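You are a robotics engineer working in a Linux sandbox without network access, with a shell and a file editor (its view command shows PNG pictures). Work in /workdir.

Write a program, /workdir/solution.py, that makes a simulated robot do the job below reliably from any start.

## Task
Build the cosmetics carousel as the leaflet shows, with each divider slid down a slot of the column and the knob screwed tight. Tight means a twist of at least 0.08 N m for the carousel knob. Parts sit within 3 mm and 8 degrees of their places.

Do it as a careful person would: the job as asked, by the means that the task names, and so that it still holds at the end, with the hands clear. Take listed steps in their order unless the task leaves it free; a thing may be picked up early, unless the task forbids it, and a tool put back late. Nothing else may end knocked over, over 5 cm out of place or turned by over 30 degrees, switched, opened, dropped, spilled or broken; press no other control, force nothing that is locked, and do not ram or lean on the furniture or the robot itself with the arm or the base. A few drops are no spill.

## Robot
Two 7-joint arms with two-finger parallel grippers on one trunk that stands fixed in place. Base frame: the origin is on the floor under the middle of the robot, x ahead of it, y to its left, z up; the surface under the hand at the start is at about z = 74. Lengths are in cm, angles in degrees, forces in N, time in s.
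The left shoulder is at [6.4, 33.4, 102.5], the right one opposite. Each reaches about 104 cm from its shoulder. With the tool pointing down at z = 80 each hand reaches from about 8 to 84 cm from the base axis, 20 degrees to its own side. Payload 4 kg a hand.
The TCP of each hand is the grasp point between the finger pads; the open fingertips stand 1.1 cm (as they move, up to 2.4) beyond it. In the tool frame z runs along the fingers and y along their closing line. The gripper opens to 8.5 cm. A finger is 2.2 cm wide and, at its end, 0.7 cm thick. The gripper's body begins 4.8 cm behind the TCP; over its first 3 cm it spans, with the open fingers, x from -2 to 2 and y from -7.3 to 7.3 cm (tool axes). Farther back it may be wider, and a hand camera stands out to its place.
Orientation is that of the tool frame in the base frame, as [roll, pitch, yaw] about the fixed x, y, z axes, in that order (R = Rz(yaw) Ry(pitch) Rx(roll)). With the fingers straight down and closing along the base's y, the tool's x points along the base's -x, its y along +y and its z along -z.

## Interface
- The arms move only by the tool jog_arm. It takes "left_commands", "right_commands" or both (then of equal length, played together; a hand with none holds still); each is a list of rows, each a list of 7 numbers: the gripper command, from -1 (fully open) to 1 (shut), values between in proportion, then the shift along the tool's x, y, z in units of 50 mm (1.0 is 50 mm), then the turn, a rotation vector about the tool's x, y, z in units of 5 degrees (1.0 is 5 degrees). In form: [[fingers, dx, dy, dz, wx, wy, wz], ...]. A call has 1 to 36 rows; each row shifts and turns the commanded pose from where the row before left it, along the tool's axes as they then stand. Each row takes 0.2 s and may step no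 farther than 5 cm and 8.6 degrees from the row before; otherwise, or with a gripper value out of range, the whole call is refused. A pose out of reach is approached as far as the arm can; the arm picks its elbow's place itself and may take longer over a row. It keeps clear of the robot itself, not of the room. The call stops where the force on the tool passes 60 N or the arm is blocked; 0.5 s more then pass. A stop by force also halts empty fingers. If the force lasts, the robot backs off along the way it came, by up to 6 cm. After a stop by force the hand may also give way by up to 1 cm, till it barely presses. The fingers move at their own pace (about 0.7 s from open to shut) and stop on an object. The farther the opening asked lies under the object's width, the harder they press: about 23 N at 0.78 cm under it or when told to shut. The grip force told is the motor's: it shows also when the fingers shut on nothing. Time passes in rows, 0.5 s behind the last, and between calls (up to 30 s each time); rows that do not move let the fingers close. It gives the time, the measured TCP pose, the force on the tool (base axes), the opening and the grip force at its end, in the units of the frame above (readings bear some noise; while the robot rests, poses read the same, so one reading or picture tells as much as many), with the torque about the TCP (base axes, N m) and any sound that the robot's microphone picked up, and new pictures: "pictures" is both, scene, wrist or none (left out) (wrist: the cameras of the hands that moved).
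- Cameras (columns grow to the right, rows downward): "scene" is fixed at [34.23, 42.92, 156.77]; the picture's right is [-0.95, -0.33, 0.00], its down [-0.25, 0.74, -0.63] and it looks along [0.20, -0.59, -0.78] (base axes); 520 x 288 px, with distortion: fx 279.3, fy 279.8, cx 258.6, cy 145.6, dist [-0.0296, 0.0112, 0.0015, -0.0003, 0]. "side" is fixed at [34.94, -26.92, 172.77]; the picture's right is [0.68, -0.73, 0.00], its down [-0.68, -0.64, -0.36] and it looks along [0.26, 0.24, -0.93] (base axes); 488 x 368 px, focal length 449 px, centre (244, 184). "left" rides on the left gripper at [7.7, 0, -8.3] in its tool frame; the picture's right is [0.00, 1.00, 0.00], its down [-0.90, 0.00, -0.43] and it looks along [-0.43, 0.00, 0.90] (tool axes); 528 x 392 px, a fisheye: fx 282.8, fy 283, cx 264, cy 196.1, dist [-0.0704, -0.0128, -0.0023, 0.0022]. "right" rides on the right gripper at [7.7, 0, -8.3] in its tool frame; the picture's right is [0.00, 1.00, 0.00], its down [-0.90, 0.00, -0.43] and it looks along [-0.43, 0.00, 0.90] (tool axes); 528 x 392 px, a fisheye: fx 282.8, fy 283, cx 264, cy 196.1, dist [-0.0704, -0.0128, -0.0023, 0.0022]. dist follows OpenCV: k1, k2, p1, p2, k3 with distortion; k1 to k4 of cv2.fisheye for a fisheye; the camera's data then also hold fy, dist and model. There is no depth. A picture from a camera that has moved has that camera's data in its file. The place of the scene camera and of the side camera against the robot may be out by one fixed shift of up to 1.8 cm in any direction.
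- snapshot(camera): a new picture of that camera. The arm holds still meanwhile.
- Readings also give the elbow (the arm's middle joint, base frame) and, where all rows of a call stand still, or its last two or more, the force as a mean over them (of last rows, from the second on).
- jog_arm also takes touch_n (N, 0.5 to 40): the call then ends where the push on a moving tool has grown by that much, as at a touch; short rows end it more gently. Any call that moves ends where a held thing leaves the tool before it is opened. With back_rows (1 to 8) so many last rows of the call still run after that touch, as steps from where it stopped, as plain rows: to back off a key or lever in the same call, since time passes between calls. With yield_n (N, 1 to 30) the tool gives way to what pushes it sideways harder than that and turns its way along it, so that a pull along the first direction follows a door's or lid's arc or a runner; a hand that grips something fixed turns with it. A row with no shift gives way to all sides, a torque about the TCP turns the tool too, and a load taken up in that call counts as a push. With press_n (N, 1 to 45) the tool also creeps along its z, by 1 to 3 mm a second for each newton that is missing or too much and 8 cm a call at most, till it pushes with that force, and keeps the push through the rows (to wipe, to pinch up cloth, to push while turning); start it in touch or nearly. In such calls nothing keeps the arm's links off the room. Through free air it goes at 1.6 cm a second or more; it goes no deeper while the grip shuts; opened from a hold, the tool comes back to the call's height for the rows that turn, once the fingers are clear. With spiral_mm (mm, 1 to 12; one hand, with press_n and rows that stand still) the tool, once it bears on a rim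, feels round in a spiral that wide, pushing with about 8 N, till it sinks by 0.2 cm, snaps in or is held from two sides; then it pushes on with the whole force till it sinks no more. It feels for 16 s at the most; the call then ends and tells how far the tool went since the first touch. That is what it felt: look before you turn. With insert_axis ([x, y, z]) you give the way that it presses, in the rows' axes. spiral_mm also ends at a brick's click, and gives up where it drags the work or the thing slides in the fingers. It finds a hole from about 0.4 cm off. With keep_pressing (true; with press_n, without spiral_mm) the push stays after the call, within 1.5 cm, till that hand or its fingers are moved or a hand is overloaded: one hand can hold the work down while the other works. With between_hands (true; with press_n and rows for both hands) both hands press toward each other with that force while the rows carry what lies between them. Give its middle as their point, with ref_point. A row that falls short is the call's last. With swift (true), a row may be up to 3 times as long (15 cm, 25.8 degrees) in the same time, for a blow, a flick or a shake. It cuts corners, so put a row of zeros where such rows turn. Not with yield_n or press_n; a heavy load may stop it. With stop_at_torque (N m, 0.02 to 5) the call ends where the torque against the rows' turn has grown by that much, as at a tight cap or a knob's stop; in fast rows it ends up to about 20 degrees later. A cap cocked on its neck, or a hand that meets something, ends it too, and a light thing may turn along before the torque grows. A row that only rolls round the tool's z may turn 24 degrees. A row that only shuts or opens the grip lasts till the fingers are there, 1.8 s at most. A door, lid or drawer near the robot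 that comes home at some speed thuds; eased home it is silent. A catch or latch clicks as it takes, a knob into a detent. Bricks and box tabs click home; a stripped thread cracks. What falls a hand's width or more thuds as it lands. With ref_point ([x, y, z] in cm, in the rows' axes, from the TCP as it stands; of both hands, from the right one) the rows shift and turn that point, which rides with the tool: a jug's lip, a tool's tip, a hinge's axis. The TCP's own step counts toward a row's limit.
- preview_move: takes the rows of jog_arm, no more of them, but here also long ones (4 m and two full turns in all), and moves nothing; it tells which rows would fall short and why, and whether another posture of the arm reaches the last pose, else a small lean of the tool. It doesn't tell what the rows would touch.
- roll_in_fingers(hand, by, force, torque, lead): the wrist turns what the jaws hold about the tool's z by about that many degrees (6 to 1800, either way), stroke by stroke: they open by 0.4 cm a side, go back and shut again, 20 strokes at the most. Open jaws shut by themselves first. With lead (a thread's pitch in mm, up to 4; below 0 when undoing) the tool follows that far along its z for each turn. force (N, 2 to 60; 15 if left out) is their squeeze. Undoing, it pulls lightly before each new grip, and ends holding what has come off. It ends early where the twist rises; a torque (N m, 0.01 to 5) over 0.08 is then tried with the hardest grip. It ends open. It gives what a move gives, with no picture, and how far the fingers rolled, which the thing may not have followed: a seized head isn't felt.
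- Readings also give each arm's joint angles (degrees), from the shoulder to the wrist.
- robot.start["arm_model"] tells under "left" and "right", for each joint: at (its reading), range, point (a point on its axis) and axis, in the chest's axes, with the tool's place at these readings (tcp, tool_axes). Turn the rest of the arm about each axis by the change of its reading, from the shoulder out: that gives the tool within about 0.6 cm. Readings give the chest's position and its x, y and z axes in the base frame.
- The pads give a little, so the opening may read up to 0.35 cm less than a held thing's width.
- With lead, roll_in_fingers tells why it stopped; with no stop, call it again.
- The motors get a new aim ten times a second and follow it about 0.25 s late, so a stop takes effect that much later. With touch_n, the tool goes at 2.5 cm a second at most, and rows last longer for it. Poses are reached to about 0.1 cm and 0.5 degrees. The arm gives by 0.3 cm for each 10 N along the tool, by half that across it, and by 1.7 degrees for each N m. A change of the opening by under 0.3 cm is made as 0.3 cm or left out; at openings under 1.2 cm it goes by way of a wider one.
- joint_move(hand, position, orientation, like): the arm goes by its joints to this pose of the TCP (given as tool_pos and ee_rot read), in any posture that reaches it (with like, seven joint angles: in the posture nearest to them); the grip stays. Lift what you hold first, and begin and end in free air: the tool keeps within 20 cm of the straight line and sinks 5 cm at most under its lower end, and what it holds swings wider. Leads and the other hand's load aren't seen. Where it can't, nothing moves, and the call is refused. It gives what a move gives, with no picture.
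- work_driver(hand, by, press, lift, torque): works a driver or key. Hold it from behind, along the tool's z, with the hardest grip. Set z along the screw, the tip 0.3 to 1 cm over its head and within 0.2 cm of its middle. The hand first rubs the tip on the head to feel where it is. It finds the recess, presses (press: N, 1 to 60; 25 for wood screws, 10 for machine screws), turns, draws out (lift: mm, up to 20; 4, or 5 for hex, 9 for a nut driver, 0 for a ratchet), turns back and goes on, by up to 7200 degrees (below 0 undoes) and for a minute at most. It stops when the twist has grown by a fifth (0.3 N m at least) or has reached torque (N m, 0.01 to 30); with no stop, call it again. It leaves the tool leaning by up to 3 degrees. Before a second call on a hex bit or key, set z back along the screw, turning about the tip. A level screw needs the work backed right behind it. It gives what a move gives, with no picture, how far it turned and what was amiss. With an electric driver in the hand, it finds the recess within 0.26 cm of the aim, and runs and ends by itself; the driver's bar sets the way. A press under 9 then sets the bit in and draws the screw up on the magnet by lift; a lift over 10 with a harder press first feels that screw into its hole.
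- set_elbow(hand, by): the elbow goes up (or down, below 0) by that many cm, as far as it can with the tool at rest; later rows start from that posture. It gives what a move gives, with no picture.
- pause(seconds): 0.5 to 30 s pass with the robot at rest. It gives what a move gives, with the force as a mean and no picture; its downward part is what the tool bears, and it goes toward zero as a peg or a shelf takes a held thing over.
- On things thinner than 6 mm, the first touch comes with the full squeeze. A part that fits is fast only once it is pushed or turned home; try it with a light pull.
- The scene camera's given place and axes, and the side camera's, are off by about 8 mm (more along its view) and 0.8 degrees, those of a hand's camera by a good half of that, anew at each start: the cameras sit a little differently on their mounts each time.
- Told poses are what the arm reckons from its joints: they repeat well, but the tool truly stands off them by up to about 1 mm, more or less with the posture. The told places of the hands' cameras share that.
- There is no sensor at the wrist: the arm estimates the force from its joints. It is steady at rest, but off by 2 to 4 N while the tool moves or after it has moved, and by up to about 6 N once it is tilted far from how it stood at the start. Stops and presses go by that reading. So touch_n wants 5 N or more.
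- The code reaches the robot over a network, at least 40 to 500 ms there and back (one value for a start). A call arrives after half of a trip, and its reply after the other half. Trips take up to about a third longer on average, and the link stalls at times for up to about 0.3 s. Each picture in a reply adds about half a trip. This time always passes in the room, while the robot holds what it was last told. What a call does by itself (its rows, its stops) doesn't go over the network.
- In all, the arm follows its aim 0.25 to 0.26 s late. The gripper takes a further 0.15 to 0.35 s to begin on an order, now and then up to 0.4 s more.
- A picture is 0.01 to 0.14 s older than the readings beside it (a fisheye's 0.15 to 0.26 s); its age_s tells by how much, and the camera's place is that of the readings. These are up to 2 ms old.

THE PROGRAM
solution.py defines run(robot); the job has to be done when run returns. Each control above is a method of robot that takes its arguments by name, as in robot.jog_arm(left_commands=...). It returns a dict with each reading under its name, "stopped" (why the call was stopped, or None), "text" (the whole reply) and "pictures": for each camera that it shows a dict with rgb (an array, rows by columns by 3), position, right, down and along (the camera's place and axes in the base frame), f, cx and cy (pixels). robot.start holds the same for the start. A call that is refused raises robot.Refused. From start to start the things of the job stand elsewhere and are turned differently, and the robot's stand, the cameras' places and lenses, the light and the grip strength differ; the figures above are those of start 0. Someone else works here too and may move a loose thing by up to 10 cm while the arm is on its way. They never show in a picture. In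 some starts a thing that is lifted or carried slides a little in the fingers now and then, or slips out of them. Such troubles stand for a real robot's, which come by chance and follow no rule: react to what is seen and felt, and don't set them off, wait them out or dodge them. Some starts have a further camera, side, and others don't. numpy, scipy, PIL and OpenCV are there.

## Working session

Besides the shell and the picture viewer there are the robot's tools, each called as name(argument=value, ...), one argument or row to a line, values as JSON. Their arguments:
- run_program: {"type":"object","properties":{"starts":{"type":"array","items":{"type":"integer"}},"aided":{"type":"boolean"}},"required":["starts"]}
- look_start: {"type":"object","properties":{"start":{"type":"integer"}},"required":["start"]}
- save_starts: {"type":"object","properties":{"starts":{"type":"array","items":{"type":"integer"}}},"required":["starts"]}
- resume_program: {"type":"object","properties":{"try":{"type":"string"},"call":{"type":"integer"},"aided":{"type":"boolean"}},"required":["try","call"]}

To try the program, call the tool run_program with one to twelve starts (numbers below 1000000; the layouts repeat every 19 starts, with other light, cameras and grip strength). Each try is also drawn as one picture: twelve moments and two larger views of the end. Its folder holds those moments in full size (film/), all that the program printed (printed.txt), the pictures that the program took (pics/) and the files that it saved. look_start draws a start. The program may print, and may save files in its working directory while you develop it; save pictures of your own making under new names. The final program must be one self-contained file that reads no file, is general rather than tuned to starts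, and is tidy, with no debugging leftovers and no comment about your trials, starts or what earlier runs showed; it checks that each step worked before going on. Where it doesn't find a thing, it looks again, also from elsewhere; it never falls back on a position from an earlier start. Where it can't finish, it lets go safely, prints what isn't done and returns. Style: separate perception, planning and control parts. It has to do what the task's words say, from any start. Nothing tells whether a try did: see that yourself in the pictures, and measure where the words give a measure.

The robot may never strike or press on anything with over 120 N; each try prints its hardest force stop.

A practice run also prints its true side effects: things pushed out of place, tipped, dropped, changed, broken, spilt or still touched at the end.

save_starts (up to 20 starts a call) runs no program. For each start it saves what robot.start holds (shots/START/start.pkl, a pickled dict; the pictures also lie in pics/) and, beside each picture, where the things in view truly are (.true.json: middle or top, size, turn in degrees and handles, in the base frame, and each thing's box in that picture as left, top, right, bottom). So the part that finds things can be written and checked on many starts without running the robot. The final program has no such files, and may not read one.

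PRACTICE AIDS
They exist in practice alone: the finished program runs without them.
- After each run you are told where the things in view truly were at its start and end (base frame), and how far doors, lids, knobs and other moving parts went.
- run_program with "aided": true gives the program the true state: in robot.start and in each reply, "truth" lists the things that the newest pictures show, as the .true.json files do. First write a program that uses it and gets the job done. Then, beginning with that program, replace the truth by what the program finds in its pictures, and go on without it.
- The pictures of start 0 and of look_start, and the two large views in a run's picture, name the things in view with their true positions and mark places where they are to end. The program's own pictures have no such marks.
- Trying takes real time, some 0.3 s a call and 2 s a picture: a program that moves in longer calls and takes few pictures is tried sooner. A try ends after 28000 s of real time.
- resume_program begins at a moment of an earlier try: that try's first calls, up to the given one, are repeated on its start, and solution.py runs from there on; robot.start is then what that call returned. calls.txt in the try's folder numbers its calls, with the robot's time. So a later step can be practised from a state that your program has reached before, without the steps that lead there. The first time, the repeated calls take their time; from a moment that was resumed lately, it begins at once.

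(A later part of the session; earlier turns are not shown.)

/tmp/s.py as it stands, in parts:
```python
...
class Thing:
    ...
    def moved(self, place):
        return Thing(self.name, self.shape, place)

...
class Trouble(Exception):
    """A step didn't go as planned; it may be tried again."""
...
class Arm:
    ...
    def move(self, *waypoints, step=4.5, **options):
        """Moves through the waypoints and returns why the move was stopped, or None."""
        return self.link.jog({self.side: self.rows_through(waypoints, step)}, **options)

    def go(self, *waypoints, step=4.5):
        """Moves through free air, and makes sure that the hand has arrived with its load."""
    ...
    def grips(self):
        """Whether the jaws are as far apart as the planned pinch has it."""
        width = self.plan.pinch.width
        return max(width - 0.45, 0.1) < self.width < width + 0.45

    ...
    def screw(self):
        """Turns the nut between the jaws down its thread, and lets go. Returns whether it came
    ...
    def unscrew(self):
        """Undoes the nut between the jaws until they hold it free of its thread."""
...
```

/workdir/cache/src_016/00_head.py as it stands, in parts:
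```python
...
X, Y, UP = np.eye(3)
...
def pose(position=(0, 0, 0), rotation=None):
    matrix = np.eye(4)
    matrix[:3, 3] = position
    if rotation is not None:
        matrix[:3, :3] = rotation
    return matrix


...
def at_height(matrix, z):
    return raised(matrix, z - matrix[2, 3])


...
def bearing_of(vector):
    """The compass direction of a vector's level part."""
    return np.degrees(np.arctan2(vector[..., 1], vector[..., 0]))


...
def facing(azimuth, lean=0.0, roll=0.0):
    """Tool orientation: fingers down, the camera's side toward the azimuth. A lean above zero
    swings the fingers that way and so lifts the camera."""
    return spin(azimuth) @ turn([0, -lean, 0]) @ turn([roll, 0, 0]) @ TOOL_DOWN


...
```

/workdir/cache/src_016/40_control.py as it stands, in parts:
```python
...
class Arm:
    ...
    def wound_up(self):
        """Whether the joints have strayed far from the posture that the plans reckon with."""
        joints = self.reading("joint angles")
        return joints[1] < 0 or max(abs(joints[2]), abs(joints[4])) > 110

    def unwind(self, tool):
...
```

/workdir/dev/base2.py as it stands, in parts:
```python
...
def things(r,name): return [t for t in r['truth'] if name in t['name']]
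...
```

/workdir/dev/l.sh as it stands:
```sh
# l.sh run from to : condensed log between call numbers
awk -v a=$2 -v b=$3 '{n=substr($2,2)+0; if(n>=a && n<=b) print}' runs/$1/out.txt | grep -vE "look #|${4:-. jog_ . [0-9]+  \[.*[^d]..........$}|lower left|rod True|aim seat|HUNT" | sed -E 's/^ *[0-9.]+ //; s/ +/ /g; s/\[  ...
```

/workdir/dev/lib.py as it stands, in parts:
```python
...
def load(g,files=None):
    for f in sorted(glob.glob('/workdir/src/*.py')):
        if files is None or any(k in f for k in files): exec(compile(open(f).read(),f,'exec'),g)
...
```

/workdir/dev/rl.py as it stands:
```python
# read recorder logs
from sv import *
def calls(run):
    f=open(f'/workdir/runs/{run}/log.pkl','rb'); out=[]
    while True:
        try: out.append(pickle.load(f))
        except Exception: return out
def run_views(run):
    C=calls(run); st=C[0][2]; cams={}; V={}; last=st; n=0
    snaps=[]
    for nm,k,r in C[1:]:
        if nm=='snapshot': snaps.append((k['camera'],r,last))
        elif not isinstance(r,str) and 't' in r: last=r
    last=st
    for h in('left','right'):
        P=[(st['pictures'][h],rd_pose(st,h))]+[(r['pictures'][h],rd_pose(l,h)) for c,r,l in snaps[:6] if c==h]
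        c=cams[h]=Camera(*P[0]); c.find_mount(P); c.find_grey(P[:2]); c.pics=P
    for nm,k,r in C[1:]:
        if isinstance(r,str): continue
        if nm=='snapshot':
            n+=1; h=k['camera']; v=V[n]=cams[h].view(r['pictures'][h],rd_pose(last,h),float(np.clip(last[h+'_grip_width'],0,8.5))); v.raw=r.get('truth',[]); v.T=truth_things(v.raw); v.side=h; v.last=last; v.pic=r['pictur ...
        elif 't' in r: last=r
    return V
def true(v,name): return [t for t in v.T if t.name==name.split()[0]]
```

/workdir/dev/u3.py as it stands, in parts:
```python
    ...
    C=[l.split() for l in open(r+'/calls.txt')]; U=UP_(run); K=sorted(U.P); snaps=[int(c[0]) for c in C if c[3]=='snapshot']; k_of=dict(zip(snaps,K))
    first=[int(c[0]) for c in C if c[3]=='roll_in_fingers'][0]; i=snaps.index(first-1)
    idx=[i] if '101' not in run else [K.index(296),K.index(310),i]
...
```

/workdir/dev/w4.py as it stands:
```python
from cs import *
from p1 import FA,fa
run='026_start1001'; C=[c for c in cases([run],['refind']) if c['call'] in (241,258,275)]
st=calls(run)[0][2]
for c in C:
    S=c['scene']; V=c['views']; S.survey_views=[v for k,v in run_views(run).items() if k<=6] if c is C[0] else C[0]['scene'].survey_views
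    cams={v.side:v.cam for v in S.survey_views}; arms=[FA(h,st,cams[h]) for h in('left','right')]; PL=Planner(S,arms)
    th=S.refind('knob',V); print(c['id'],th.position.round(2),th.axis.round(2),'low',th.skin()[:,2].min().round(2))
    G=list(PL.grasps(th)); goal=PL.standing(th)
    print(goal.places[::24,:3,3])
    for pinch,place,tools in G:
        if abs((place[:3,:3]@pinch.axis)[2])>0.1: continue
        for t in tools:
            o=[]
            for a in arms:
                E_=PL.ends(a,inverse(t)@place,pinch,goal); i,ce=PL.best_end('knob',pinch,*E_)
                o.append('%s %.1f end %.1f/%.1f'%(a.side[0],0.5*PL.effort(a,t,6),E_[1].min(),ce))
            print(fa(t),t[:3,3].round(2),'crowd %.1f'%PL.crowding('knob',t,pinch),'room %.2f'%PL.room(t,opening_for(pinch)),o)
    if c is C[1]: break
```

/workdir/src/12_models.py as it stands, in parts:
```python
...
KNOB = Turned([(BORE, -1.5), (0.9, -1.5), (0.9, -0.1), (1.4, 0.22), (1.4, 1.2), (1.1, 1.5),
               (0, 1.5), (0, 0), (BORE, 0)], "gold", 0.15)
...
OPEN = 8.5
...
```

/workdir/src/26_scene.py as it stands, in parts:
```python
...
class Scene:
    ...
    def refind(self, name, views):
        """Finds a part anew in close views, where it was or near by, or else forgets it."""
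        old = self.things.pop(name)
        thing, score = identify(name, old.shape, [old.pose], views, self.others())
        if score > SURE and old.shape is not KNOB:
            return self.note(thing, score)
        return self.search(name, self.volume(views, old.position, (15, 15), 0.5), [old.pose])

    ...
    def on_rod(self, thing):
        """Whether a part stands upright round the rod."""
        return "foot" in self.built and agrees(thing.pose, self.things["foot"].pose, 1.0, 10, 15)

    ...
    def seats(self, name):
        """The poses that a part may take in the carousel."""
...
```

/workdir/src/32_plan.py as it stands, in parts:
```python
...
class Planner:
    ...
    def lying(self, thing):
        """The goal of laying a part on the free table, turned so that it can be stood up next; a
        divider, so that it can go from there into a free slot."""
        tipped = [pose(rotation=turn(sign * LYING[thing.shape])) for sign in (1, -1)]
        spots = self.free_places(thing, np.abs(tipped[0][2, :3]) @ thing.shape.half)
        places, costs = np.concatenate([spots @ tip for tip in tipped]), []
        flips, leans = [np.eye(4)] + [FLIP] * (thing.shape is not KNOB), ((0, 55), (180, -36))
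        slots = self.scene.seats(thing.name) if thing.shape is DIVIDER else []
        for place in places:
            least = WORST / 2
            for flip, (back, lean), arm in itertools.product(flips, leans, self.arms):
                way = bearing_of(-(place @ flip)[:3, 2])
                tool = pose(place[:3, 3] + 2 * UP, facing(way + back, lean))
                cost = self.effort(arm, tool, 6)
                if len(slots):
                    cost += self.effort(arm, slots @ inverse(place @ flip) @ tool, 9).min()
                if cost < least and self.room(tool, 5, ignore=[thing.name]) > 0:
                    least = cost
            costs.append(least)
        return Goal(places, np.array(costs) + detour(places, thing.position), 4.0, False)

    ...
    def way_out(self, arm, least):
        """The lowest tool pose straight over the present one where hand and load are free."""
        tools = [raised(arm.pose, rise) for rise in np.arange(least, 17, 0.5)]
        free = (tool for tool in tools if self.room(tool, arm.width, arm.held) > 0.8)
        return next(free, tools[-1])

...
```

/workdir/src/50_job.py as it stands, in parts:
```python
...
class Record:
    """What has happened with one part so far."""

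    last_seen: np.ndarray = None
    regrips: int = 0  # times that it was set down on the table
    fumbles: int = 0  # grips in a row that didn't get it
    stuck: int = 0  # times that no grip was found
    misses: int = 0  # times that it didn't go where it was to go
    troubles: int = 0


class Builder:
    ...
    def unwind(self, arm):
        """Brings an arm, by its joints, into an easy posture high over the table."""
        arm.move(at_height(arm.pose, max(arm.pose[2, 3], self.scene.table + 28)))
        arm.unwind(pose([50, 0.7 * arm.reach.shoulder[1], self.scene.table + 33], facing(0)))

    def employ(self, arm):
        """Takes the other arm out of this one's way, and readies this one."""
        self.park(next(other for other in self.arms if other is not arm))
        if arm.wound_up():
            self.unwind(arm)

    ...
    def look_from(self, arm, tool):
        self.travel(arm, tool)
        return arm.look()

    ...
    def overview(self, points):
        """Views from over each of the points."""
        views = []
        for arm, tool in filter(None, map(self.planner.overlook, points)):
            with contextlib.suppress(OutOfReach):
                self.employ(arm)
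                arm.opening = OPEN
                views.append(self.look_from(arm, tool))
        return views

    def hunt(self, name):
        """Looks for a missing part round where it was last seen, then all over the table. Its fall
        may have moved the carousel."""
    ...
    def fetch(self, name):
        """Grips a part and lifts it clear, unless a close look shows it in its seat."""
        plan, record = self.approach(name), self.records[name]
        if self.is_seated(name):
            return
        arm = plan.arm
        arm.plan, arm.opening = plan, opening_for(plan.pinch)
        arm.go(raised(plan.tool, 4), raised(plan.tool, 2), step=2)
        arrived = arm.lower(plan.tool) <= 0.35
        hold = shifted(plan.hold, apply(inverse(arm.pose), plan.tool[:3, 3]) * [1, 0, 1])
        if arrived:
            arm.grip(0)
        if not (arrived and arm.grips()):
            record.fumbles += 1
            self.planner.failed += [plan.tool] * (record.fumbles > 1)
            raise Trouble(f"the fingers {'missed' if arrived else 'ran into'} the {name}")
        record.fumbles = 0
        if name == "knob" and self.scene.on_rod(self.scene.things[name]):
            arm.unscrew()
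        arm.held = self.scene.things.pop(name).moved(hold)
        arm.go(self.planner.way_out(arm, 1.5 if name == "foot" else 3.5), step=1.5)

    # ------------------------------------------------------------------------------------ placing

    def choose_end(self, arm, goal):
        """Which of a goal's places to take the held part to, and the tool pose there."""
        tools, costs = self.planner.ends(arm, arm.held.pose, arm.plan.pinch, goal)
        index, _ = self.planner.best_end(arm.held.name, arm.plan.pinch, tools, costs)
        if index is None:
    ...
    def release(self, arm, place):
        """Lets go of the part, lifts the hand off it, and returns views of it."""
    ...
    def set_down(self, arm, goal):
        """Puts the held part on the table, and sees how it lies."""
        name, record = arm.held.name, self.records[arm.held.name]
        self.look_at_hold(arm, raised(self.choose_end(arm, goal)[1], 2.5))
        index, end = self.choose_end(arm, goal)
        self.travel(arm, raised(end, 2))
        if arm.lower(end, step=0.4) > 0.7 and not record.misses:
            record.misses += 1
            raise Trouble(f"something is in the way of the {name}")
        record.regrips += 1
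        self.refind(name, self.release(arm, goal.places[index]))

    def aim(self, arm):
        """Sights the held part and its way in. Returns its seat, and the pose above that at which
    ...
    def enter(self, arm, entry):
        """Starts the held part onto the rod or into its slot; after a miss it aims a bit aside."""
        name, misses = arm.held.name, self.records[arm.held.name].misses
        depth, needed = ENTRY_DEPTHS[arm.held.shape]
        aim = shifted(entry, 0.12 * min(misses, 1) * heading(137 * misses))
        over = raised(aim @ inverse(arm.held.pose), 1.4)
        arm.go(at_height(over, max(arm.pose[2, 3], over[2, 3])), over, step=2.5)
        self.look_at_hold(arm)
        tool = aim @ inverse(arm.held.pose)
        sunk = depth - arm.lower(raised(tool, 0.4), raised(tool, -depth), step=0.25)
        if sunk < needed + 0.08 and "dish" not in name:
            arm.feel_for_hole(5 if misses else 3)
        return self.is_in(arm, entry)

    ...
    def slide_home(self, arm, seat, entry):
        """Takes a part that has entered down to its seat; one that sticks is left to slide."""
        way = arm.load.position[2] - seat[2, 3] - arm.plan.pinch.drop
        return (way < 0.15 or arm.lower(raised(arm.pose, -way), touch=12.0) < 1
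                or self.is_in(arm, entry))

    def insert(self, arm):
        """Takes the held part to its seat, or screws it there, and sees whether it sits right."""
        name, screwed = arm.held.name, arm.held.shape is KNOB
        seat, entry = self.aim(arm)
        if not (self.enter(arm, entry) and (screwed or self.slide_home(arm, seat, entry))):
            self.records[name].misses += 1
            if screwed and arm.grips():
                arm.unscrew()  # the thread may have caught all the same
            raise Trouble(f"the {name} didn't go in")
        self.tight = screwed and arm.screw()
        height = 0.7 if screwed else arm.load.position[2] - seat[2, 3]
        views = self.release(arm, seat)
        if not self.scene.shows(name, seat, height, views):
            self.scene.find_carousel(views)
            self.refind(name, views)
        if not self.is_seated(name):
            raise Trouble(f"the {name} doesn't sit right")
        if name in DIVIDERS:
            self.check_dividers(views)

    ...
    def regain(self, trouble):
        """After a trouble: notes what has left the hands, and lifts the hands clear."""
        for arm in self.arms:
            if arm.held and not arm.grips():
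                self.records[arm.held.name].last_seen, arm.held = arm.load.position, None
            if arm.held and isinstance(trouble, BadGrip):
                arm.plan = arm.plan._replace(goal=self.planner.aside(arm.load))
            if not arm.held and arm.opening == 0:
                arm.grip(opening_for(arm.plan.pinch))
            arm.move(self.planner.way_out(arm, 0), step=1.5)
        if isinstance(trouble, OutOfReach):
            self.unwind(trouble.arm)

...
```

```bash
cd /workdir; for d in runs/0{07,08,09,10,11,12,13,14,15,25,26}_*; do [ -f $d/out.txt ] || continue; awk -v r=$(basename $d) '/plan knob/{k=1} k&&/aim seat/{a=1;s=""} a&&/lower left/{s=s" left "$NF} a&&/spiral_mm/{s=s" SPIRAL"} a&&/ hand d/{h=$0; sub(/.*world/,"",h)} a&&(/\. roll/||/TROUBLE/){t=($0~/TROUBLE/)?$0:"roll"; print r, s, h, substr(t,1,70); a=0}' $d/out.txt; done | cut -c1-200; grep -H "knob" runs/01[678]_*/printed.txt | grep -v "is built"
```

```text
013_start38  left 0.38  [37.58 12.02 89.05] t1 TRUE [37.6, 12.0, 89.1] y122.0 t0 roll
013_start43  left 0.43  [39.01  0.08 89.03] t1 TRUE [39.0, 0.1, 89.0] y24.0 t0 roll
013_start47  left 0.43  [40.   -1.42 89.03] t1 TRUE [40.0, -1.5, 89.0] y62.0 t0 roll
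014_start40  left 0.66  [44.07 -0.01 89.28] t0 TRUE [44.1, 0.1, 89.3] y-141.0 t0 1039.1 c606 TROUBLE the knob didn't go in
014_start40  left 0.64  [43.96 -0.02 89.28] t0 TRUE [44.0, 0.1, 89.3] y-141.0 t0 1053.2 c617 TROUBLE the knob didn't go in
015_start41  left 0.44  [39.03 -0.04 89.07] t1 TRUE [39.1, 0.0, 89.0] y-60.0 t0 roll
015_start41  left 0.45  [39.04 -0.05 89.09] t1 TRUE [39.1, 0.0, 89.0] y114.0 t0 roll
015_start42  left 0.46  [37.61  7.43 89.08] t0 TRUE [37.6, 7.4, 89.0] y170.0 t0 roll
015_start42  left 0.45  [37.67  7.42 89.09] t0 TRUE [37.7, 7.4, 89.1] y-82.0 t0 roll
026_start1000  left 0.56 SPIRAL  [43.12 -0.17 89.21] t0 TRUE [43.1, -0.2, 89.0] y82.0 t0 roll
026_start1002  left 0.37 SPIRAL  [45.85 -0.19 88.98] t0 TRUE [45.9, -0.1, 89.0] y-66.0 t0 roll
026_start101  left 0.60 SPIRAL  [46.15 -0.03 89.23] t1 TRUE [46.1, -0.1, 89.0] y-21.0 t0 roll
026_start1023  left 0.48 SPIRAL  [46.06 -0.03 89.11] t0 TRUE [46.1, 0.0, 89.0] y-98.0 t0 roll
026_start1064  left 0.43 SPIRAL  [36.16 10.54 89.09] t1 TRUE [36.1, 10.5, 89.0] y123.0 t0 roll
026_start1064  left 0.45  [31.67 10.61 89.08] t0 TRUE [31.6, 10.6, 89.0] y101.0 t0 roll
026_start1084  left 0.45  [43.96 -0.01 89.06] t4 TRUE [44.0, 0.0, 89.1] y161.0 t5 roll
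026_start111  left 0.47  [46.   -0.08 89.06] t1 TRUE [46.0, -0.1, 89.0] y-126.0 t0 roll
runs/016_start104/printed.txt:Trouble with the knob: the knob can't be put in place as it is held.
runs/017_start108/printed.txt:Trouble with the knob: the knob isn't where it was.
runs/017_start109/printed.txt:Trouble with the knob: the knob can't be put in place as it is held.
runs/018_start101/printed.txt:Trouble with the knob: the knob didn't go in.
runs/018_start101/printed.txt:Trouble with the knob: the knob didn't go in.
runs/018_start101/printed.txt:Trouble with the knob: the carousel isn't where it was.
runs/018_start101/printed.txt:Trouble with the knob: the carousel isn't where it was.
runs/018_start101/printed.txt:Trouble with the knob: the carousel isn't where it was.
runs/018_start101/printed.txt:Trouble with the knob: the carousel isn't where it was.
runs/018_start101/printed.txt:Trouble with the knob: the right arm has no free way to a pose.
runs/018_start101/printed.txt:Trouble with the knob: the right arm has no free way to a pose.
runs/018_start101/printed.txt:Trouble with the knob: the carousel isn't where it was.
runs/018_start111/printed.txt:Not done: divider 1, divider 2, divider 3, small dish, washer, knob (there is no room or reach to grip the divider 2).
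```

```bash
cd /workdir; sh dev/l.sh 014_start40 600 640 "NOTHING" | cut -c1-200; ls runs/025_start101; tail -30 runs/025_start101/printed.txt | cut -c1-250; grep -n -i "knob" runs/018_start101/calls.txt | head; grep -n "spiral" runs/018_start101/calls.txt | cut -c1-300
```

```text
c600 r 5 [42.45,-1.56,92.61] F [0.2,-3.4,-0.2] w 2.76 
c601 hand d[-0.01 0. 0.02] rot[-0. 0.1 -0.] world [42.4 -1.62 90.74] t0 TRUE [42.5,-1.5,90.8] y-141.0 t1
c601 turn column [44.02 -0.04 81.4] tilt0.0 az0 yaw90.0 TRUE [44.0,0.0,81.4] y-1.0 t0
c602 r 4 [44.13,-0.01,92.81] F [0.6,-2.8,-0.1] w 2.76 
c603 hand d[0. -0. 0.01] rot[-0. 0.1 0.] world [44.06 -0.06 90.93] t0 TRUE [44.1,0.0,91.0] y-141.0 t0
c604 r 15 T [44.11,0.02,91.13] F [-0.6,-2.4,0.6] w 2.76 TOUCH
c605 r 6 T [44.12,0.03,91.14] F [-0.6,-2.4,1.1] w 2.76 TOUCH
c606 hand d[0.01 -0. -0.02] rot[-0. -0.2 0.] world [44.07 -0.01 89.28] t0 TRUE [44.1,0.1,89.3] y-141.0 t0
c606 TROUBLE the knob didn't go in
c607 l 3 [43.96,49.94,101.12] F [-1.3,0.3,-1.0] w 8.53 
c608 r 3 [44.09,-0.01,92.14] F [-0.9,-2.1,-1.0] w 2.76 
c609 r 5 [39.52,-5.95,92.66] F [0.5,-2.0,-0.1] w 2.76 
c610 hand d[-0.01 0. 0.01] rot[-0. -0. -0.] world [39.46 -6. 90.79] t0 TRUE [39.5,-5.9,90.8] y-141.0 t0
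c611 r 5 [42.56,-1.5,92.68] F [0.2,-2.2,-0.2] w 2.76 
c612 hand d[-0. 0. 0.01] rot[0.1 0.1 0.] world [42.5 -1.55 90.8] t0 TRUE [42.6,-1.5,90.8] y-141.0 t0
c612 turn column [44.02 -0.02 81.4] tilt0.0 az0 yaw90.0 TRUE [44.0,0.0,81.4] y-1.0 t0
c613 r 4 [44.04,0.08,92.75] F [-0.6,-1.5,-1.0] w 2.76 
c614 hand d[0. -0.01 0.] rot[-0.1 0. 0.] world [43.98 0.03 90.87] t0 TRUE [44.0,0.1,90.9] y-141.0 t0
c615 r 14 T [44.01,0.02,91.12] F [-0.2,-2.0,1.0] w 2.76 TOUCH
c616 r 6 T [44.0,0.02,91.12] F [0.3,-2.3,1.3] w 2.76 TOUCH
c617 hand d[0.02 0.01 -0.04] rot[-0. -0.1 0.] world [43.96 -0.02 89.28] t0 TRUE [44.0,0.1,89.3] y-141.0 t0
c617 TROUBLE the knob didn't go in
c618 l 3 [43.96,49.93,101.12] F [-2.4,0.3,-1.6] w 8.53 
c619 r 3 [44.03,0.09,92.1] F [1.1,-1.1,-1.0] w 2.76 
c620 r 5 [39.52,-5.99,92.58] F [0.7,-0.2,1.2] w 2.76 
c621 hand d[-0.02 -0. 0.03] rot[-0. -0. -0.] world [39.47 -6.04 90.71] t0 TRUE [39.5,-5.9,90.8] y-141.0 t0
c622 r 5 [42.54,-1.44,92.72] F [0.1,-2.5,-0.4] w 2.76 
c623 hand d[-0.01 -0. 0.02] rot[0. 0.1 0.] world [42.48 -1.49 90.83] t0 TRUE [42.6,-1.4,90.9] y-141.0 t0
c623 turn column [44.02 -0.05 81.4] tilt0.0 az0 yaw90.0 TRUE [44.0,0.0,81.4] y-1.0 t0
c624 r 4 [44.14,-0.12,92.75] F [-0.8,-3.0,-1.9] w 2.76 
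c625 hand d[0.01 -0.01 -0.01] rot[-0. 0.1 -0.] world [44.07 -0.16 90.87] t0 TRUE [44.2,-0.1,90.9] y-141.0 t0
c626 r 14 T [44.03,-0.04,90.88] F [-1.6,1.0,0.1] w 2.76 TOUCH
c627 r 5 T [44.03,-0.04,90.88] F [-1.2,-0.5,0.2] w 2.76 TOUCH
c628 hand d[0. 0. -0.02] rot[0. -0.2 0.] world [43.96 -0.08 89.02] t0 TRUE [44.0,0.0,89.0] y-141.0 t0
c628 READY TO ROLL
c628 END real 2159
calls.txt
cases.pkl
film
film.png
log.pkl
out.txt
pics
printed.txt
solution.py
Trouble with the divider 3: the divider 3 doesn't sit right.
Trouble with the divider 3: there is no room or reach to grip the divider 3.
Trouble with the divider 3: the divider 3 didn't go in.
Trouble with the divider 3: the divider 3 didn't go in.
Trouble with the divider 3: the divider 3 didn't go in.
Trouble with the divider 3: the divider 3 didn't go in.
Trouble with the divider 3: the divider 3 didn't go in.
Trouble with the divider 3: the divider 3 can't be put in place as it is held.
Trouble with the divider 3: the divider 3 didn't go in.
Trouble with the divider 3: the divider 3 can't be put in place as it is held.
Trouble with the divider 3: the divider 3 didn't go in.
Trouble with the divider 3: the divider 3 didn't go in.
Trouble with the divider 3: the divider 3 didn't go in.
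Trouble with the divider 3: the divider 3 didn't go in.
Trouble with the divider 3: the divider 3 didn't go in.
Not done: divider 3, small dish, washer, knob (the divider 3 didn't go in).
```

```bash
cd /workdir; cat dev/cs.py | head -60; time python3 dev/w4.py 2>&1 | cut -c1-200 | head -60; grep "plan knob\|FETCH\|set_down" runs/026_start1001/out.txt | cut -c1-150 | head -12
```

```text
from rl import *
SH={**{n:s for n,(s,_) in PARTS.items()},'board':BOARD,'leaflet':LEAFLET}
def mk(t): return None if t is None else Thing(t[0],HOLDER if 'holder' in t[0] else SH[t[0]],t[1].copy())
def cases(runs,kinds):
    for run in runs:
        V=run_views(run); f=open(f'/workdir/runs/{run}/cases.pkl','rb')
        while True:
            try: c=pickle.load(f)
            except EOFError: break
            if c['kind'] not in kinds or any(n is None for n,_ in c['views']): continue
            c['views']=[V[n].holding(mk(h)) if h else V[n] for n,h in c['views']]; c['id']=f"{run[1:3]}_{run.split('start')[1]}/{c['call']}"
            if 'things' in c:
                S=c['scene']=Scene(); S.things={t[0]:mk(t) for t in c['things']}; S.built=c['built']; S.scenery=[S.things.get('leaflet',S.things['board'])]
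            yield c
def runs_for(pat,part=None):
    R=sorted(p.split('/')[-2] for q in pat.split(',') for p in glob.glob(f'/workdir/runs/{q}*/cases.pkl')); return R if part is None else R[int(part)::2]
def raw(views,name,near):
    c=[t for v in views[::-1] for t in v.raw if name.split()[0] in t['name'] and 'centre' in t]
    return min(c,key=lambda t:np.linalg.norm(np.array(t['centre'])-near)) if c else None
def errs(name,place,t):
    tl=angle_between(place[:3,2],UP); tt=t['tilt']
    if name!='knob' and 'dish' not in name: tl,tt=min(tl,180-tl),min(tt,180-tt)
    return np.linalg.norm(place[:3,3]-t['centre']),abs(tl-tt)
def pic(view,things,size=380,gamma=.8,txt='',others=()):
    P=[apply(t.pose,t.visible_edges(view,others)[0]) for t in things]; uv=view.project(np.vstack([t.skin() for t in things[:1]])); uv=np.clip(uv,0,view.size)
    return show(view,P[0],size,r=(uv.max(0)-uv.min(0)).max()/2*1.2+15,c=(uv.min(0)+uv.max(0))/2,gamma=gamma,txt=txt,pts2=P[1] if len(P)>1 else None)
26_1001/241 [ 76.54 -11.22  75.15] [ 0.95 -0.08  0.29] low 73.89
[[ 40.473 -24.     75.5  ]
 [ 41.973  24.     75.5  ]]
175/-45 [ 76.21 -11.19  76.51] crowd inf room -0.55 ['l 1.3 end inf/inf', 'r 1.5 end 102.6/inf']
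175/-36 [ 76.36 -11.2   76.63] crowd 0.0 room 0.19 ['l 1.1 end 72.8/inf', 'r 1.3 end 72.3/inf']
175/-25 [ 76.57 -11.22  76.69] crowd 0.0 room 0.23 ['l inf end 44.7/inf', 'r 1.0 end 44.6/inf']
175/-12 [ 76.85 -11.24  76.62] crowd 0.0 room 0.25 ['l inf end 22.1/inf', 'r 1.1 end 22.1/inf']
175/0 [ 77.11 -11.26  76.61] crowd 0.0 room 0.42 ['l inf end 8.7/inf', 'r inf end 8.7/inf']
175/12 [ 77.38 -11.29  76.62] crowd 0.6 room 0.25 ['l inf end 4.7/inf', 'r inf end 4.7/inf']
175/24 [ 77.63 -11.31  76.68] crowd 0.0 room 0.22 ['l inf end 3.2/3.3', 'r inf end 3.2/3.2']
175/35 [ 77.85 -11.33  76.64] crowd inf room -1.94 ['l inf end 2.2/2.2', 'r inf end 2.1/2.1']
175/45 [ 78.02 -11.34  76.51] crowd inf room -4.06 ['l inf end 1.5/1.5', 'r inf end 1.4/1.4']
175/55 [ 78.16 -11.35  76.32] crowd inf room -5.89 ['l inf end 1.0/1.0', 'r inf end 0.9/0.9']
175/63 [ 78.25 -11.36  76.13] crowd inf room -6.77 ['l inf end 0.8/0.8', 'r inf end 0.6/0.6']
-5/-45 [ 78.02 -11.34  76.51] crowd inf room -5.85 ['l inf end 1.0/1.0', 'r inf end 1.0/1.0']
-5/-36 [ 77.87 -11.33  76.63] crowd inf room -3.10 ['l inf end 1.5/1.5', 'r inf end 1.5/1.5']
-5/-25 [ 77.65 -11.31  76.69] crowd 0.0 room 0.23 ['l inf end 2.0/2.0', 'r inf end 2.1/2.1']
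-5/-12 [ 77.38 -11.29  76.62] crowd 0.6 room 0.25 ['l inf end 2.7/2.7', 'r inf end 2.7/2.7']
-5/0 [ 77.11 -11.26  76.61] crowd 0.0 room 0.42 ['l inf end 5.5/inf', 'r inf end 6.0/inf']
-5/12 [ 76.85 -11.24  76.62] crowd 0.0 room 0.25 ['l inf end 18.1/inf', 'r 0.1 end 18.1/inf']
-5/24 [ 76.59 -11.22  76.68] crowd 0.0 room 0.22 ['l inf end 38.7/inf', 'r 0.1 end 38.4/inf']
-5/35 [ 76.38 -11.2   76.64] crowd 0.0 room 0.19 ['l 0.2 end 67.6/inf', 'r 0.5 end 67.1/inf']
-5/45 [ 76.21 -11.19  76.51] crowd 0.0 room 0.16 ['l 0.4 end inf/inf', 'r 1.0 end inf/inf']
-5/55 [ 76.07 -11.18  76.32] crowd 0.0 room 0.12 ['l 0.8 end inf/inf', 'r 1.4 end inf/inf']
-5/63 [ 75.97 -11.17  76.13] crowd inf room -0.66 ['l 1.3 end inf/inf', 'r inf end inf/inf']
26_1001/258 [ 40.44 -24.04  75.27] [ 0.97  0.26 -0.  ] low 73.87
[[ 40.473 -24.     75.5  ]
 [ 41.973  24.     75.5  ]]
-165/-45 [ 40.14 -24.12  76.52] crowd 0.0 room 0.16 ['l inf end inf/inf', 'r inf end inf/inf']
-165/-36 [ 40.29 -24.08  76.63] crowd 0.0 room 0.19 ['l 2.6 end inf/inf', 'r inf end inf/inf']
-165/-25 [ 40.49 -24.02  76.69] crowd 0.0 room 0.23 ['l 1.4 end 91.9/inf', 'r inf end 91.9/inf']
-165/-12 [ 40.76 -23.95  76.63] crowd 0.0 room 0.25 ['l 0.6 end 53.4/inf', 'r inf end 53.1/inf']
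-165/0 [ 41.02 -23.88  76.56] crowd 0.0 room 0.36 ['l 0.3 end 30.2/inf', 'r inf end 30.2/inf']
-165/12 [ 41.27 -23.81  76.63] crowd 0.0 room 0.25 ['l 0.6 end 12.7/inf', 'r inf end 12.7/inf']
-165/24 [ 41.52 -23.75  76.68] crowd 0.0 room 0.22 ['l inf end 5.1/inf', 'r inf end 5.1/inf']
-165/35 [ 41.73 -23.69  76.64] crowd 0.0 room 0.20 ['l inf end 3.5/inf', 'r inf end 3.5/inf']
-165/45 [ 41.89 -23.65  76.52] crowd 0.0 room 0.16 ['l inf end 2.4/2.5', 'r inf end 2.4/2.4']
-165/55 [ 42.03 -23.61  76.33] crowd inf room -0.41 ['l inf end 1.6/1.6', 'r inf end 1.5/1.5']
-165/63 [ 42.12 -23.58  76.11] crowd inf room -1.01 ['l inf end 1.1/1.1', 'r inf end 1.0/1.0']
15/-45 [ 41.89 -23.65  76.52] crowd inf room -1.06 ['l inf end 1.5/1.5', 'r 1.2 end 2.0/2.0']
15/-36 [ 41.75 -23.69  76.63] crowd inf room -0.29 ['l inf end 1.9/1.9', 'r 0.7 end 2.4/2.4']
15/-25 [ 41.54 -23.74  76.69] crowd 0.0 room 0.23 ['l inf end 2.5/inf', 'r 0.3 end 2.9/inf']
15/-12 [ 41.27 -23.81  76.63] crowd 0.0 room 0.25 ['l 0.4 end 9.2/inf', 'r 0.1 end 9.8/inf']
15/0 [ 41.02 -23.88  76.56] crowd 0.0 room 0.36 ['l 0.1 end 25.5/inf', 'r 0.1 end 24.9/inf']
15/12 [ 40.76 -23.95  76.63] crowd 0.0 room 0.25 ['l 0.5 end 50.7/inf', 'r 2.9 end 49.8/inf']
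15/24 [ 40.51 -24.02  76.68] crowd 0.0 room 0.22 ['l 1.2 end 87.3/inf', 'r inf end 86.8/inf']
15/35 [ 40.3  -24.07  76.64] crowd 0.0 room 0.20 ['l 2.2 end inf/inf', 'r inf end inf/inf']
15/45 [ 40.14 -24.12  76.52] crowd 0.0 room 0.16 ['l inf end inf/inf', 'r inf end inf/inf']
15/55 [ 40.   -24.15  76.33] crowd 0.0 room 0.13 ['l inf end inf/inf', 'r inf end inf/inf']
15/63 [ 39.91 -24.18  76.11] crowd 0.0 room 0.08 ['l inf end inf/inf', 'r inf end inf/inf']
 455.9 c233 plan knob right [ 75.99 -12.34  77.02] [63.2 63.   0. ] final=False
 462.4 c237 plan knob right [ 76.78 -11.2   76.72] [-3.7 12.  -0. ] final=False
 471.5 c241 plan knob right [ 76.85 -11.24  76.62] [-4.8 12.  -0. ] final=False
 494.8 c254 plan knob right [ 41.31 -23.83  76.62] [ 14.8 -12.   -0. ] final=False
 499.8 c258 plan knob right [ 41.27 -23.81  76.63] [ 15. -12.  -0.] final=False
 521.2 c271 plan knob right [ 41.32 -23.82  76.61] [ 15.3 -12.   -0. ] final=False
 526.4 c275 plan knob right [ 41.3  -23.83  76.63] [ 15.1 -12.   -0. ] final=False
 547.4 c288 plan knob right [ 41.37 -23.95  76.62] [ 15.3 -12.   -0. ] final=False
 552.5 c292 plan knob right [ 41.33 -23.94  76.63] [ 15.4 -12.   -0. ] final=False
 573.7 c305 plan knob right [ 41.27 -23.7   76.63] [ 15.3 -12.   -0. ] final=False
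 578.8 c309 plan knob right [ 41.34 -23.7   76.62] [ 15.4 -12.   -0. ] final=False
 600.2 c322 plan knob right [ 41.23 -23.76  76.61] [ 15.4 -12.   -0. ] final=False
real	0m4.325s
user	0m4.400s
sys	0m0.287s
```

```bash
cd /workdir; cp -r src cache/src_026; cat > /tmp/e.py <<'EOF'
import sys; sys.path.insert(0,'dev'); from ed import ed
ed('32',
'''                way = bearing_of(-(place @ flip)[:3, 2])
                tool = pose(place[:3, 3] + 2 * UP, facing(way + back, lean))
''','''                top = (thing.shape.half[2] + 0.8) * (place @ flip)[:3, 2]
                tool = pose(place[:3, 3] + top, facing(bearing_of(-top) + back, lean))
                tool = at_height(tool, self.scene.table + 2.7)
''')
ed('40',
'''        return joints[1] < 0 or max(abs(joints[2]), abs(joints[4])) > 110
''','''        return joints[1] < 0 or max(abs(joints[2]), abs(joints[4])) > 110
''')
ed('50',
'''    misses: int = 0  # times that it didn't go where it was to go
''','''    misses: int = 0  # times that it didn't go where it was to go
    reworks: int = 0  # times that it was gripped anew on its thread
''',
'''            with contextlib.suppress(OutOfReach):
                self.employ(arm)
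                arm.opening = OPEN
                views.append(self.look_from(arm, tool))
''','''            try:
                self.employ(arm)
                arm.opening = OPEN
                views.append(self.look_from(arm, tool))
            except OutOfReach as trouble:
                self.unwind(trouble.arm)
''',
'''        """Grips a part and lifts it clear, unless a close look shows it in its seat."""
''','''        """Grips a part and lifts it clear, unless a close look shows it in its seat. A knob that
        is on the rod already is screwed on further or, if that didn't help, undone."""
''',
'''        if name == "knob" and self.scene.on_rod(self.scene.things[name]):
            arm.unscrew()
        arm.held = self.scene.things.pop(name).moved(hold)
        arm.go(self.planner.way_out(arm, 1.5 if name == "foot" else 3.5), step=1.5)
''','''        arm.held = self.scene.things.pop(name).moved(hold)
        if name == "knob" and self.scene.on_rod(arm.load):
            record.reworks += 1
            if record.reworks % 2:
                self.leave(arm, self.scene.seats(name)[0])
                return
            arm.unscrew()
        arm.go(self.planner.way_out(arm, 1.5 if name == "foot" else 3.5), step=1.5)
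''',
'''        record.regrips += 1
        self.refind(name, self.release(arm, goal.places[index]))
''','''        record.regrips += 1
        self.planner.failed += [end] * (record.regrips > 2)
        self.refind(name, self.release(arm, goal.places[index]))
''',
'''        if sunk < needed + 0.08 and "dish" not in name:
''','''        if sunk < needed and "dish" not in name:
''',
'''        """Takes the held part to its seat, or screws it there, and sees whether it sits right."""
        name, screwed = arm.held.name, arm.held.shape is KNOB
        seat, entry = self.aim(arm)
        if not (self.enter(arm, entry) and (screwed or self.slide_home(arm, seat, entry))):
            self.records[name].misses += 1
            if screwed and arm.grips():
                arm.unscrew()  # the thread may have caught all the same
            raise Trouble(f"the {name} didn't go in")
        self.tight = screwed and arm.screw()
''','''        """Takes the held part to its seat; the knob, onto its thread."""
        name = arm.held.name
        seat, entry = self.aim(arm)
        if not (self.enter(arm, entry) and (name == "knob" or self.slide_home(arm, seat, entry))):
            self.records[name].misses += 1
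            raise Trouble(f"the {name} didn't go in")
        self.leave(arm, seat)

    def leave(self, arm, seat):
        """Lets go of a part, the knob after screwing it down, and sees whether it sits right."""
        name, screwed = arm.held.name, arm.held.shape is KNOB
        self.tight = screwed and arm.screw()
''',
'''            if arm.held and not arm.grips():
                self.records[arm.held.name].last_seen, arm.held = arm.load.position, None
''','''            emptied = arm.held and not arm.grips()
            if emptied:
                self.records[arm.held.name].last_seen, arm.held = arm.load.position, None
''',
'''            arm.move(self.planner.way_out(arm, 0), step=1.5)
''','''            arm.move(self.planner.way_out(arm, 4 if emptied else 0), step=1.5)
''')
EOF
python3 /tmp/e.py; cat dev/w3.py; grep -n "def alike" -A8 src/00_head.py; grep -n "^KNOB\|^COLUMN\|^DIVIDER " -A6 src/12_models.py; head -12 dev/rl.py dev/lib.py
```

```text
from cs import *
import time
n=0
for c in cases(runs_for('011,013,014,015,025',sys.argv[1]),['carousel']):
    S=c['scene']; V=c['views']
    if not 0<len(S.built_dividers())<4 or not V[0].held: continue
    if c['id'].startswith('25') and c['call']>260 and n%3: n+=1; continue
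    n+=1
    if not S.find_carousel(V): print(c['id'],'no'); continue
    others=S.others(*DIVIDERS); T=[t for v in V for t in v.raw if 'divider' in t['name'] and 'centre' in t]
    o=[]
    for slot in S.slots():
        s=fit(Thing('divider',DIVIDER,slot),V,SEAT_DOUBT,others)[1]; tr=any(np.linalg.norm(slot[:3,3]-t['centre'])<1 for t in T)
        o.append('%s%s %5.2f'%('F' if S.is_filled(slot) else '.','T' if tr else '.',s))
    ch=S.find_filled(V)
    print(c['id'],' '.join(o),'CHANGED' if ch else '',flush=True)
133:def alike(a, b, gap=3.0, angle=25.0):
134-    """Whether poses lie near one another."""
135-    cosine = (np.sum(a[..., :3, :3] * b[:3, :3], (-1, -2)) - 1) / 2
136-    apart = np.linalg.norm(a[..., :3, 3] - b[:3, 3], axis=-1)
137-    return (apart < gap) & (cosine > np.cos(np.radians(angle)))
138-
139-
140-def grid(*axes):
141-    """All combinations of the values, one in each row."""
27:COLUMN = Drawn([slotted_outline(), Turned.circle(BORE, 0, 0.2)[:, :2]], 9.0, "cream", 0.4)
28:DIVIDER = Plate([(-3.4, -0.2), (3.05, -0.2), (3.05, -0.45), (3.38, -0.45), (3.38, 0.45),
29-                 (3.05, 0.45), (3.05, 0.2), (-3.4, 0.2)], 8.8, 0.56, "pink", 0.4)
30-SMALL_DISH = dish(5.22, 1.5)
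31-WASHER = ring(1.39, (-0.2, 0.2), "dark", 0.2)
32:KNOB = Turned([(BORE, -1.5), (0.9, -1.5), (0.9, -0.1), (1.4, 0.22), (1.4, 1.2), (1.1, 1.5),
33-               (0, 1.5), (0, 0), (BORE, 0)], "gold", 0.15)
34-ROD_TIP = Turned([(0, -1.5), (0.4, -1.5), (0.4, 1.32), (0.3, 1.5), (0, 1.5)], "steel", 0.1,
35-                 rings=[(0.4, 0.22), (0.4, 1.32), (0.3, 1.5)])
36-BOARD = Drawn([rectangle(27, 78)], 0.9, "wood", 0.9, 0.1)
37-HOLDER = Drawn([rectangle(5.4, 2.4), rectangle(5.2, 0.6)], 1.9, "wood", 1.0)
38-LEAFLET = Drawn([[(-9.65, -13.25), (9.65, -13.25), (0, 13.25)]], 41.5, "paper", 1.2, 0.1)
==> dev/rl.py <==
# read recorder logs
from sv import *
def calls(run):
    f=open(f'/workdir/runs/{run}/log.pkl','rb'); out=[]
    while True:
        try: out.append(pickle.load(f))
        except Exception: return out
def run_views(run):
    C=calls(run); st=C[0][2]; cams={}; V={}; last=st; n=0
    snaps=[]
    for nm,k,r in C[1:]:
        if nm=='snapshot': snaps.append((k['camera'],r,last))

==> dev/lib.py <==
import sys,pickle,glob,json,time,numpy as np,cv2
sys.path.insert(0,'/workdir/dev')
from mont import mont,label
np.set_printoptions(precision=3,suppress=True,linewidth=200)
def load(g,files=None):
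    for f in sorted(glob.glob('/workdir/src/*.py')):
        if files is None or any(k in f for k in files): exec(compile(open(f).read(),f,'exec'),g)
def crop(im,cx,cy,r,size=480):
    s=size/(2*r); M=np.array([[s,0,size/2-s*cx],[0,s,size/2-s*cy]]); return cv2.warpAffine(im,M,(size,size),flags=cv2.INTER_CUBIC),M
def show(view,pts,size=460,r=None,c=None,gamma=1.0,txt='',pts2=None):
    uv=view.project(pts) if len(pts) else np.zeros((0,2))
    if c is None: c=(uv.min(0)+uv.max(0))/2 if len(uv) else view.size/2
```

```bash
cd /workdir; for d in runs/01[678]_*; do n=$(grep -n roll_in $d/calls.txt | head -1 | cut -d: -f1); [ -n "$n" ] && { echo "$(basename $d): $(sed -n "$((n-6)),$((n+4))p" $d/calls.txt | awk '{printf "%s | ", $0}' | sed -E 's/ +/ /g; s/jog_arm/j/g; s/snapshot/S/g; s/roll_in_fingers/ROLL/g' | cut -c1-330)"; }; done; head -3 runs/018_start101/calls.txt
```

```text
016_start100: 352 609.0 s S | 353 611.5 s j | 354 611.6 s S | 355 615.6 s j | 356 616.9 s j | 357 617.0 s S | 358 680.3 s ROLL | 359 752.6 s ROLL | 360 792.6 s ROLL | 361 793.8 s j | 362 798.6 s j | 
016_start102: 284 559.5 s S | 285 562.2 s j | 286 562.5 s S | 287 566.9 s j | 288 568.6 s j | 289 568.9 s S | 290 633.7 s ROLL | 291 695.4 s ROLL | 292 749.4 s ROLL | 293 750.6 s j | 294 755.4 s j | 
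016_start104: 302 657.5 s S | 303 660.2 s j | 304 660.6 s S | 305 665.0 s j | 306 666.8 s j | 307 667.1 s S | 308 732.4 s ROLL | 309 793.7 s ROLL | 310 848.3 s ROLL | 311 849.8 s j | 312 854.8 s j | 
016_start105: 316 710.1 s S | 317 712.9 s j | 318 713.4 s S | 319 717.8 s j | 320 719.5 s j | 321 720.0 s S | 322 787.1 s ROLL | 323 848.4 s ROLL | 324 902.3 s ROLL | 325 903.9 s j | 326 908.8 s j | 
017_start106: 268 448.9 s S | 269 450.9 s j | 270 451.0 s S | 271 454.9 s j | 272 456.3 s j | 273 456.3 s S | 274 521.6 s ROLL | 275 581.2 s ROLL | 276 634.7 s ROLL | 277 635.8 s j | 278 640.4 s j | 
017_start108: 299 499.2 s S | 300 501.4 s j | 301 501.4 s S | 302 505.5 s j | 303 506.9 s j | 304 507.0 s S | 305 570.4 s ROLL | 306 630.0 s ROLL | 307 683.2 s ROLL | 308 684.4 s j | 309 688.7 s j | 
017_start109: 306 571.0 s S | 307 573.3 s j | 308 573.5 s S | 309 577.4 s j | 310 579.0 s j | 311 579.1 s S | 312 642.9 s ROLL | 313 703.0 s ROLL | 314 757.5 s ROLL | 315 758.8 s j | 316 763.5 s j | 
017_start114: 245 447.7 s j | 246 447.9 s S | 247 451.6 s j | 248 453.0 s j | 249 454.4 s j | 250 454.6 s S | 251 518.6 s ROLL | 252 578.3 s ROLL | 253 632.7 s ROLL | 254 634.0 s j | 255 639.1 s j | 
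017_start115: 293 596.2 s j | 294 596.6 s S | 295 600.5 s j | 296 602.3 s j | 297 619.8 s j | 298 620.1 s S | 299 686.6 s ROLL | 300 747.4 s ROLL | 301 801.7 s ROLL | 302 803.0 s j | 303 807.9 s j | 
017_start117: 303 574.4 s S | 304 576.8 s j | 305 577.1 s S | 306 581.3 s j | 307 583.0 s j | 308 583.2 s S | 309 649.3 s ROLL | 310 722.8 s ROLL | 311 764.2 s ROLL | 312 765.6 s j | 313 770.4 s j | 
018_start101: 319 673.5 s j | 320 673.8 s S | 321 677.9 s j | 322 679.4 s j | 323 696.9 s j | 324 697.2 s S | 325 765.1 s ROLL | 326 829.8 s ROLL | 327 884.1 s ROLL | 328 885.5 s j | 329 890.2 s j | 
018_start103: 250 445.4 s j | 251 445.5 s S | 252 449.2 s j | 253 450.7 s j | 254 467.9 s j | 255 468.0 s S | 256 533.6 s ROLL | 257 595.0 s ROLL | 258 648.1 s ROLL | 259 649.3 s j | 260 653.9 s j | 
018_start107: 249 464.6 s j | 250 464.8 s S | 251 468.7 s j | 252 470.3 s j | 253 471.9 s j | 254 472.1 s S | 255 536.0 s ROLL | 256 596.1 s ROLL | 257 650.7 s ROLL | 258 652.0 s j | 259 657.1 s j | 
018_start110: 262 461.7 s S | 263 464.0 s j | 264 464.1 s S | 265 468.1 s j | 266 469.6 s j | 267 469.7 s S | 268 535.1 s ROLL | 269 596.8 s ROLL | 270 651.0 s ROLL | 271 652.2 s j | 272 656.6 s j | 
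018_start112: 246 431.3 s S | 247 433.5 s j | 248 433.6 s S | 249 437.4 s j | 250 438.7 s j | 251 438.8 s S | 252 504.1 s ROLL | 253 565.1 s ROLL | 254 619.1 s ROLL | 255 620.1 s j | 256 624.9 s j | 
018_start113: 247 444.5 s j | 248 444.6 s S | 249 448.5 s j | 250 450.1 s j | 251 451.6 s j | 252 451.7 s S | 253 517.2 s ROLL | 254 579.0 s ROLL | 255 632.5 s ROLL | 256 633.7 s j | 257 638.3 s j | 
018_start116: 247 483.6 s S | 248 486.2 s j | 249 486.4 s S | 250 490.9 s j | 251 492.7 s j | 252 493.0 s S | 253 557.1 s ROLL | 254 618.2 s ROLL | 255 672.0 s ROLL | 256 673.2 s j | 257 678.0 s j | 
018_start118: 245 484.1 s S | 246 486.6 s j | 247 486.9 s S | 248 491.3 s j | 249 493.0 s j | 250 493.3 s S | 251 557.3 s ROLL | 252 629.6 s ROLL | 253 670.7 s ROLL | 254 672.1 s j | 255 677.2 s j | 
1 1.6 s set_elbow
2 4.1 s set_elbow
3 10.2 s jog_arm
```

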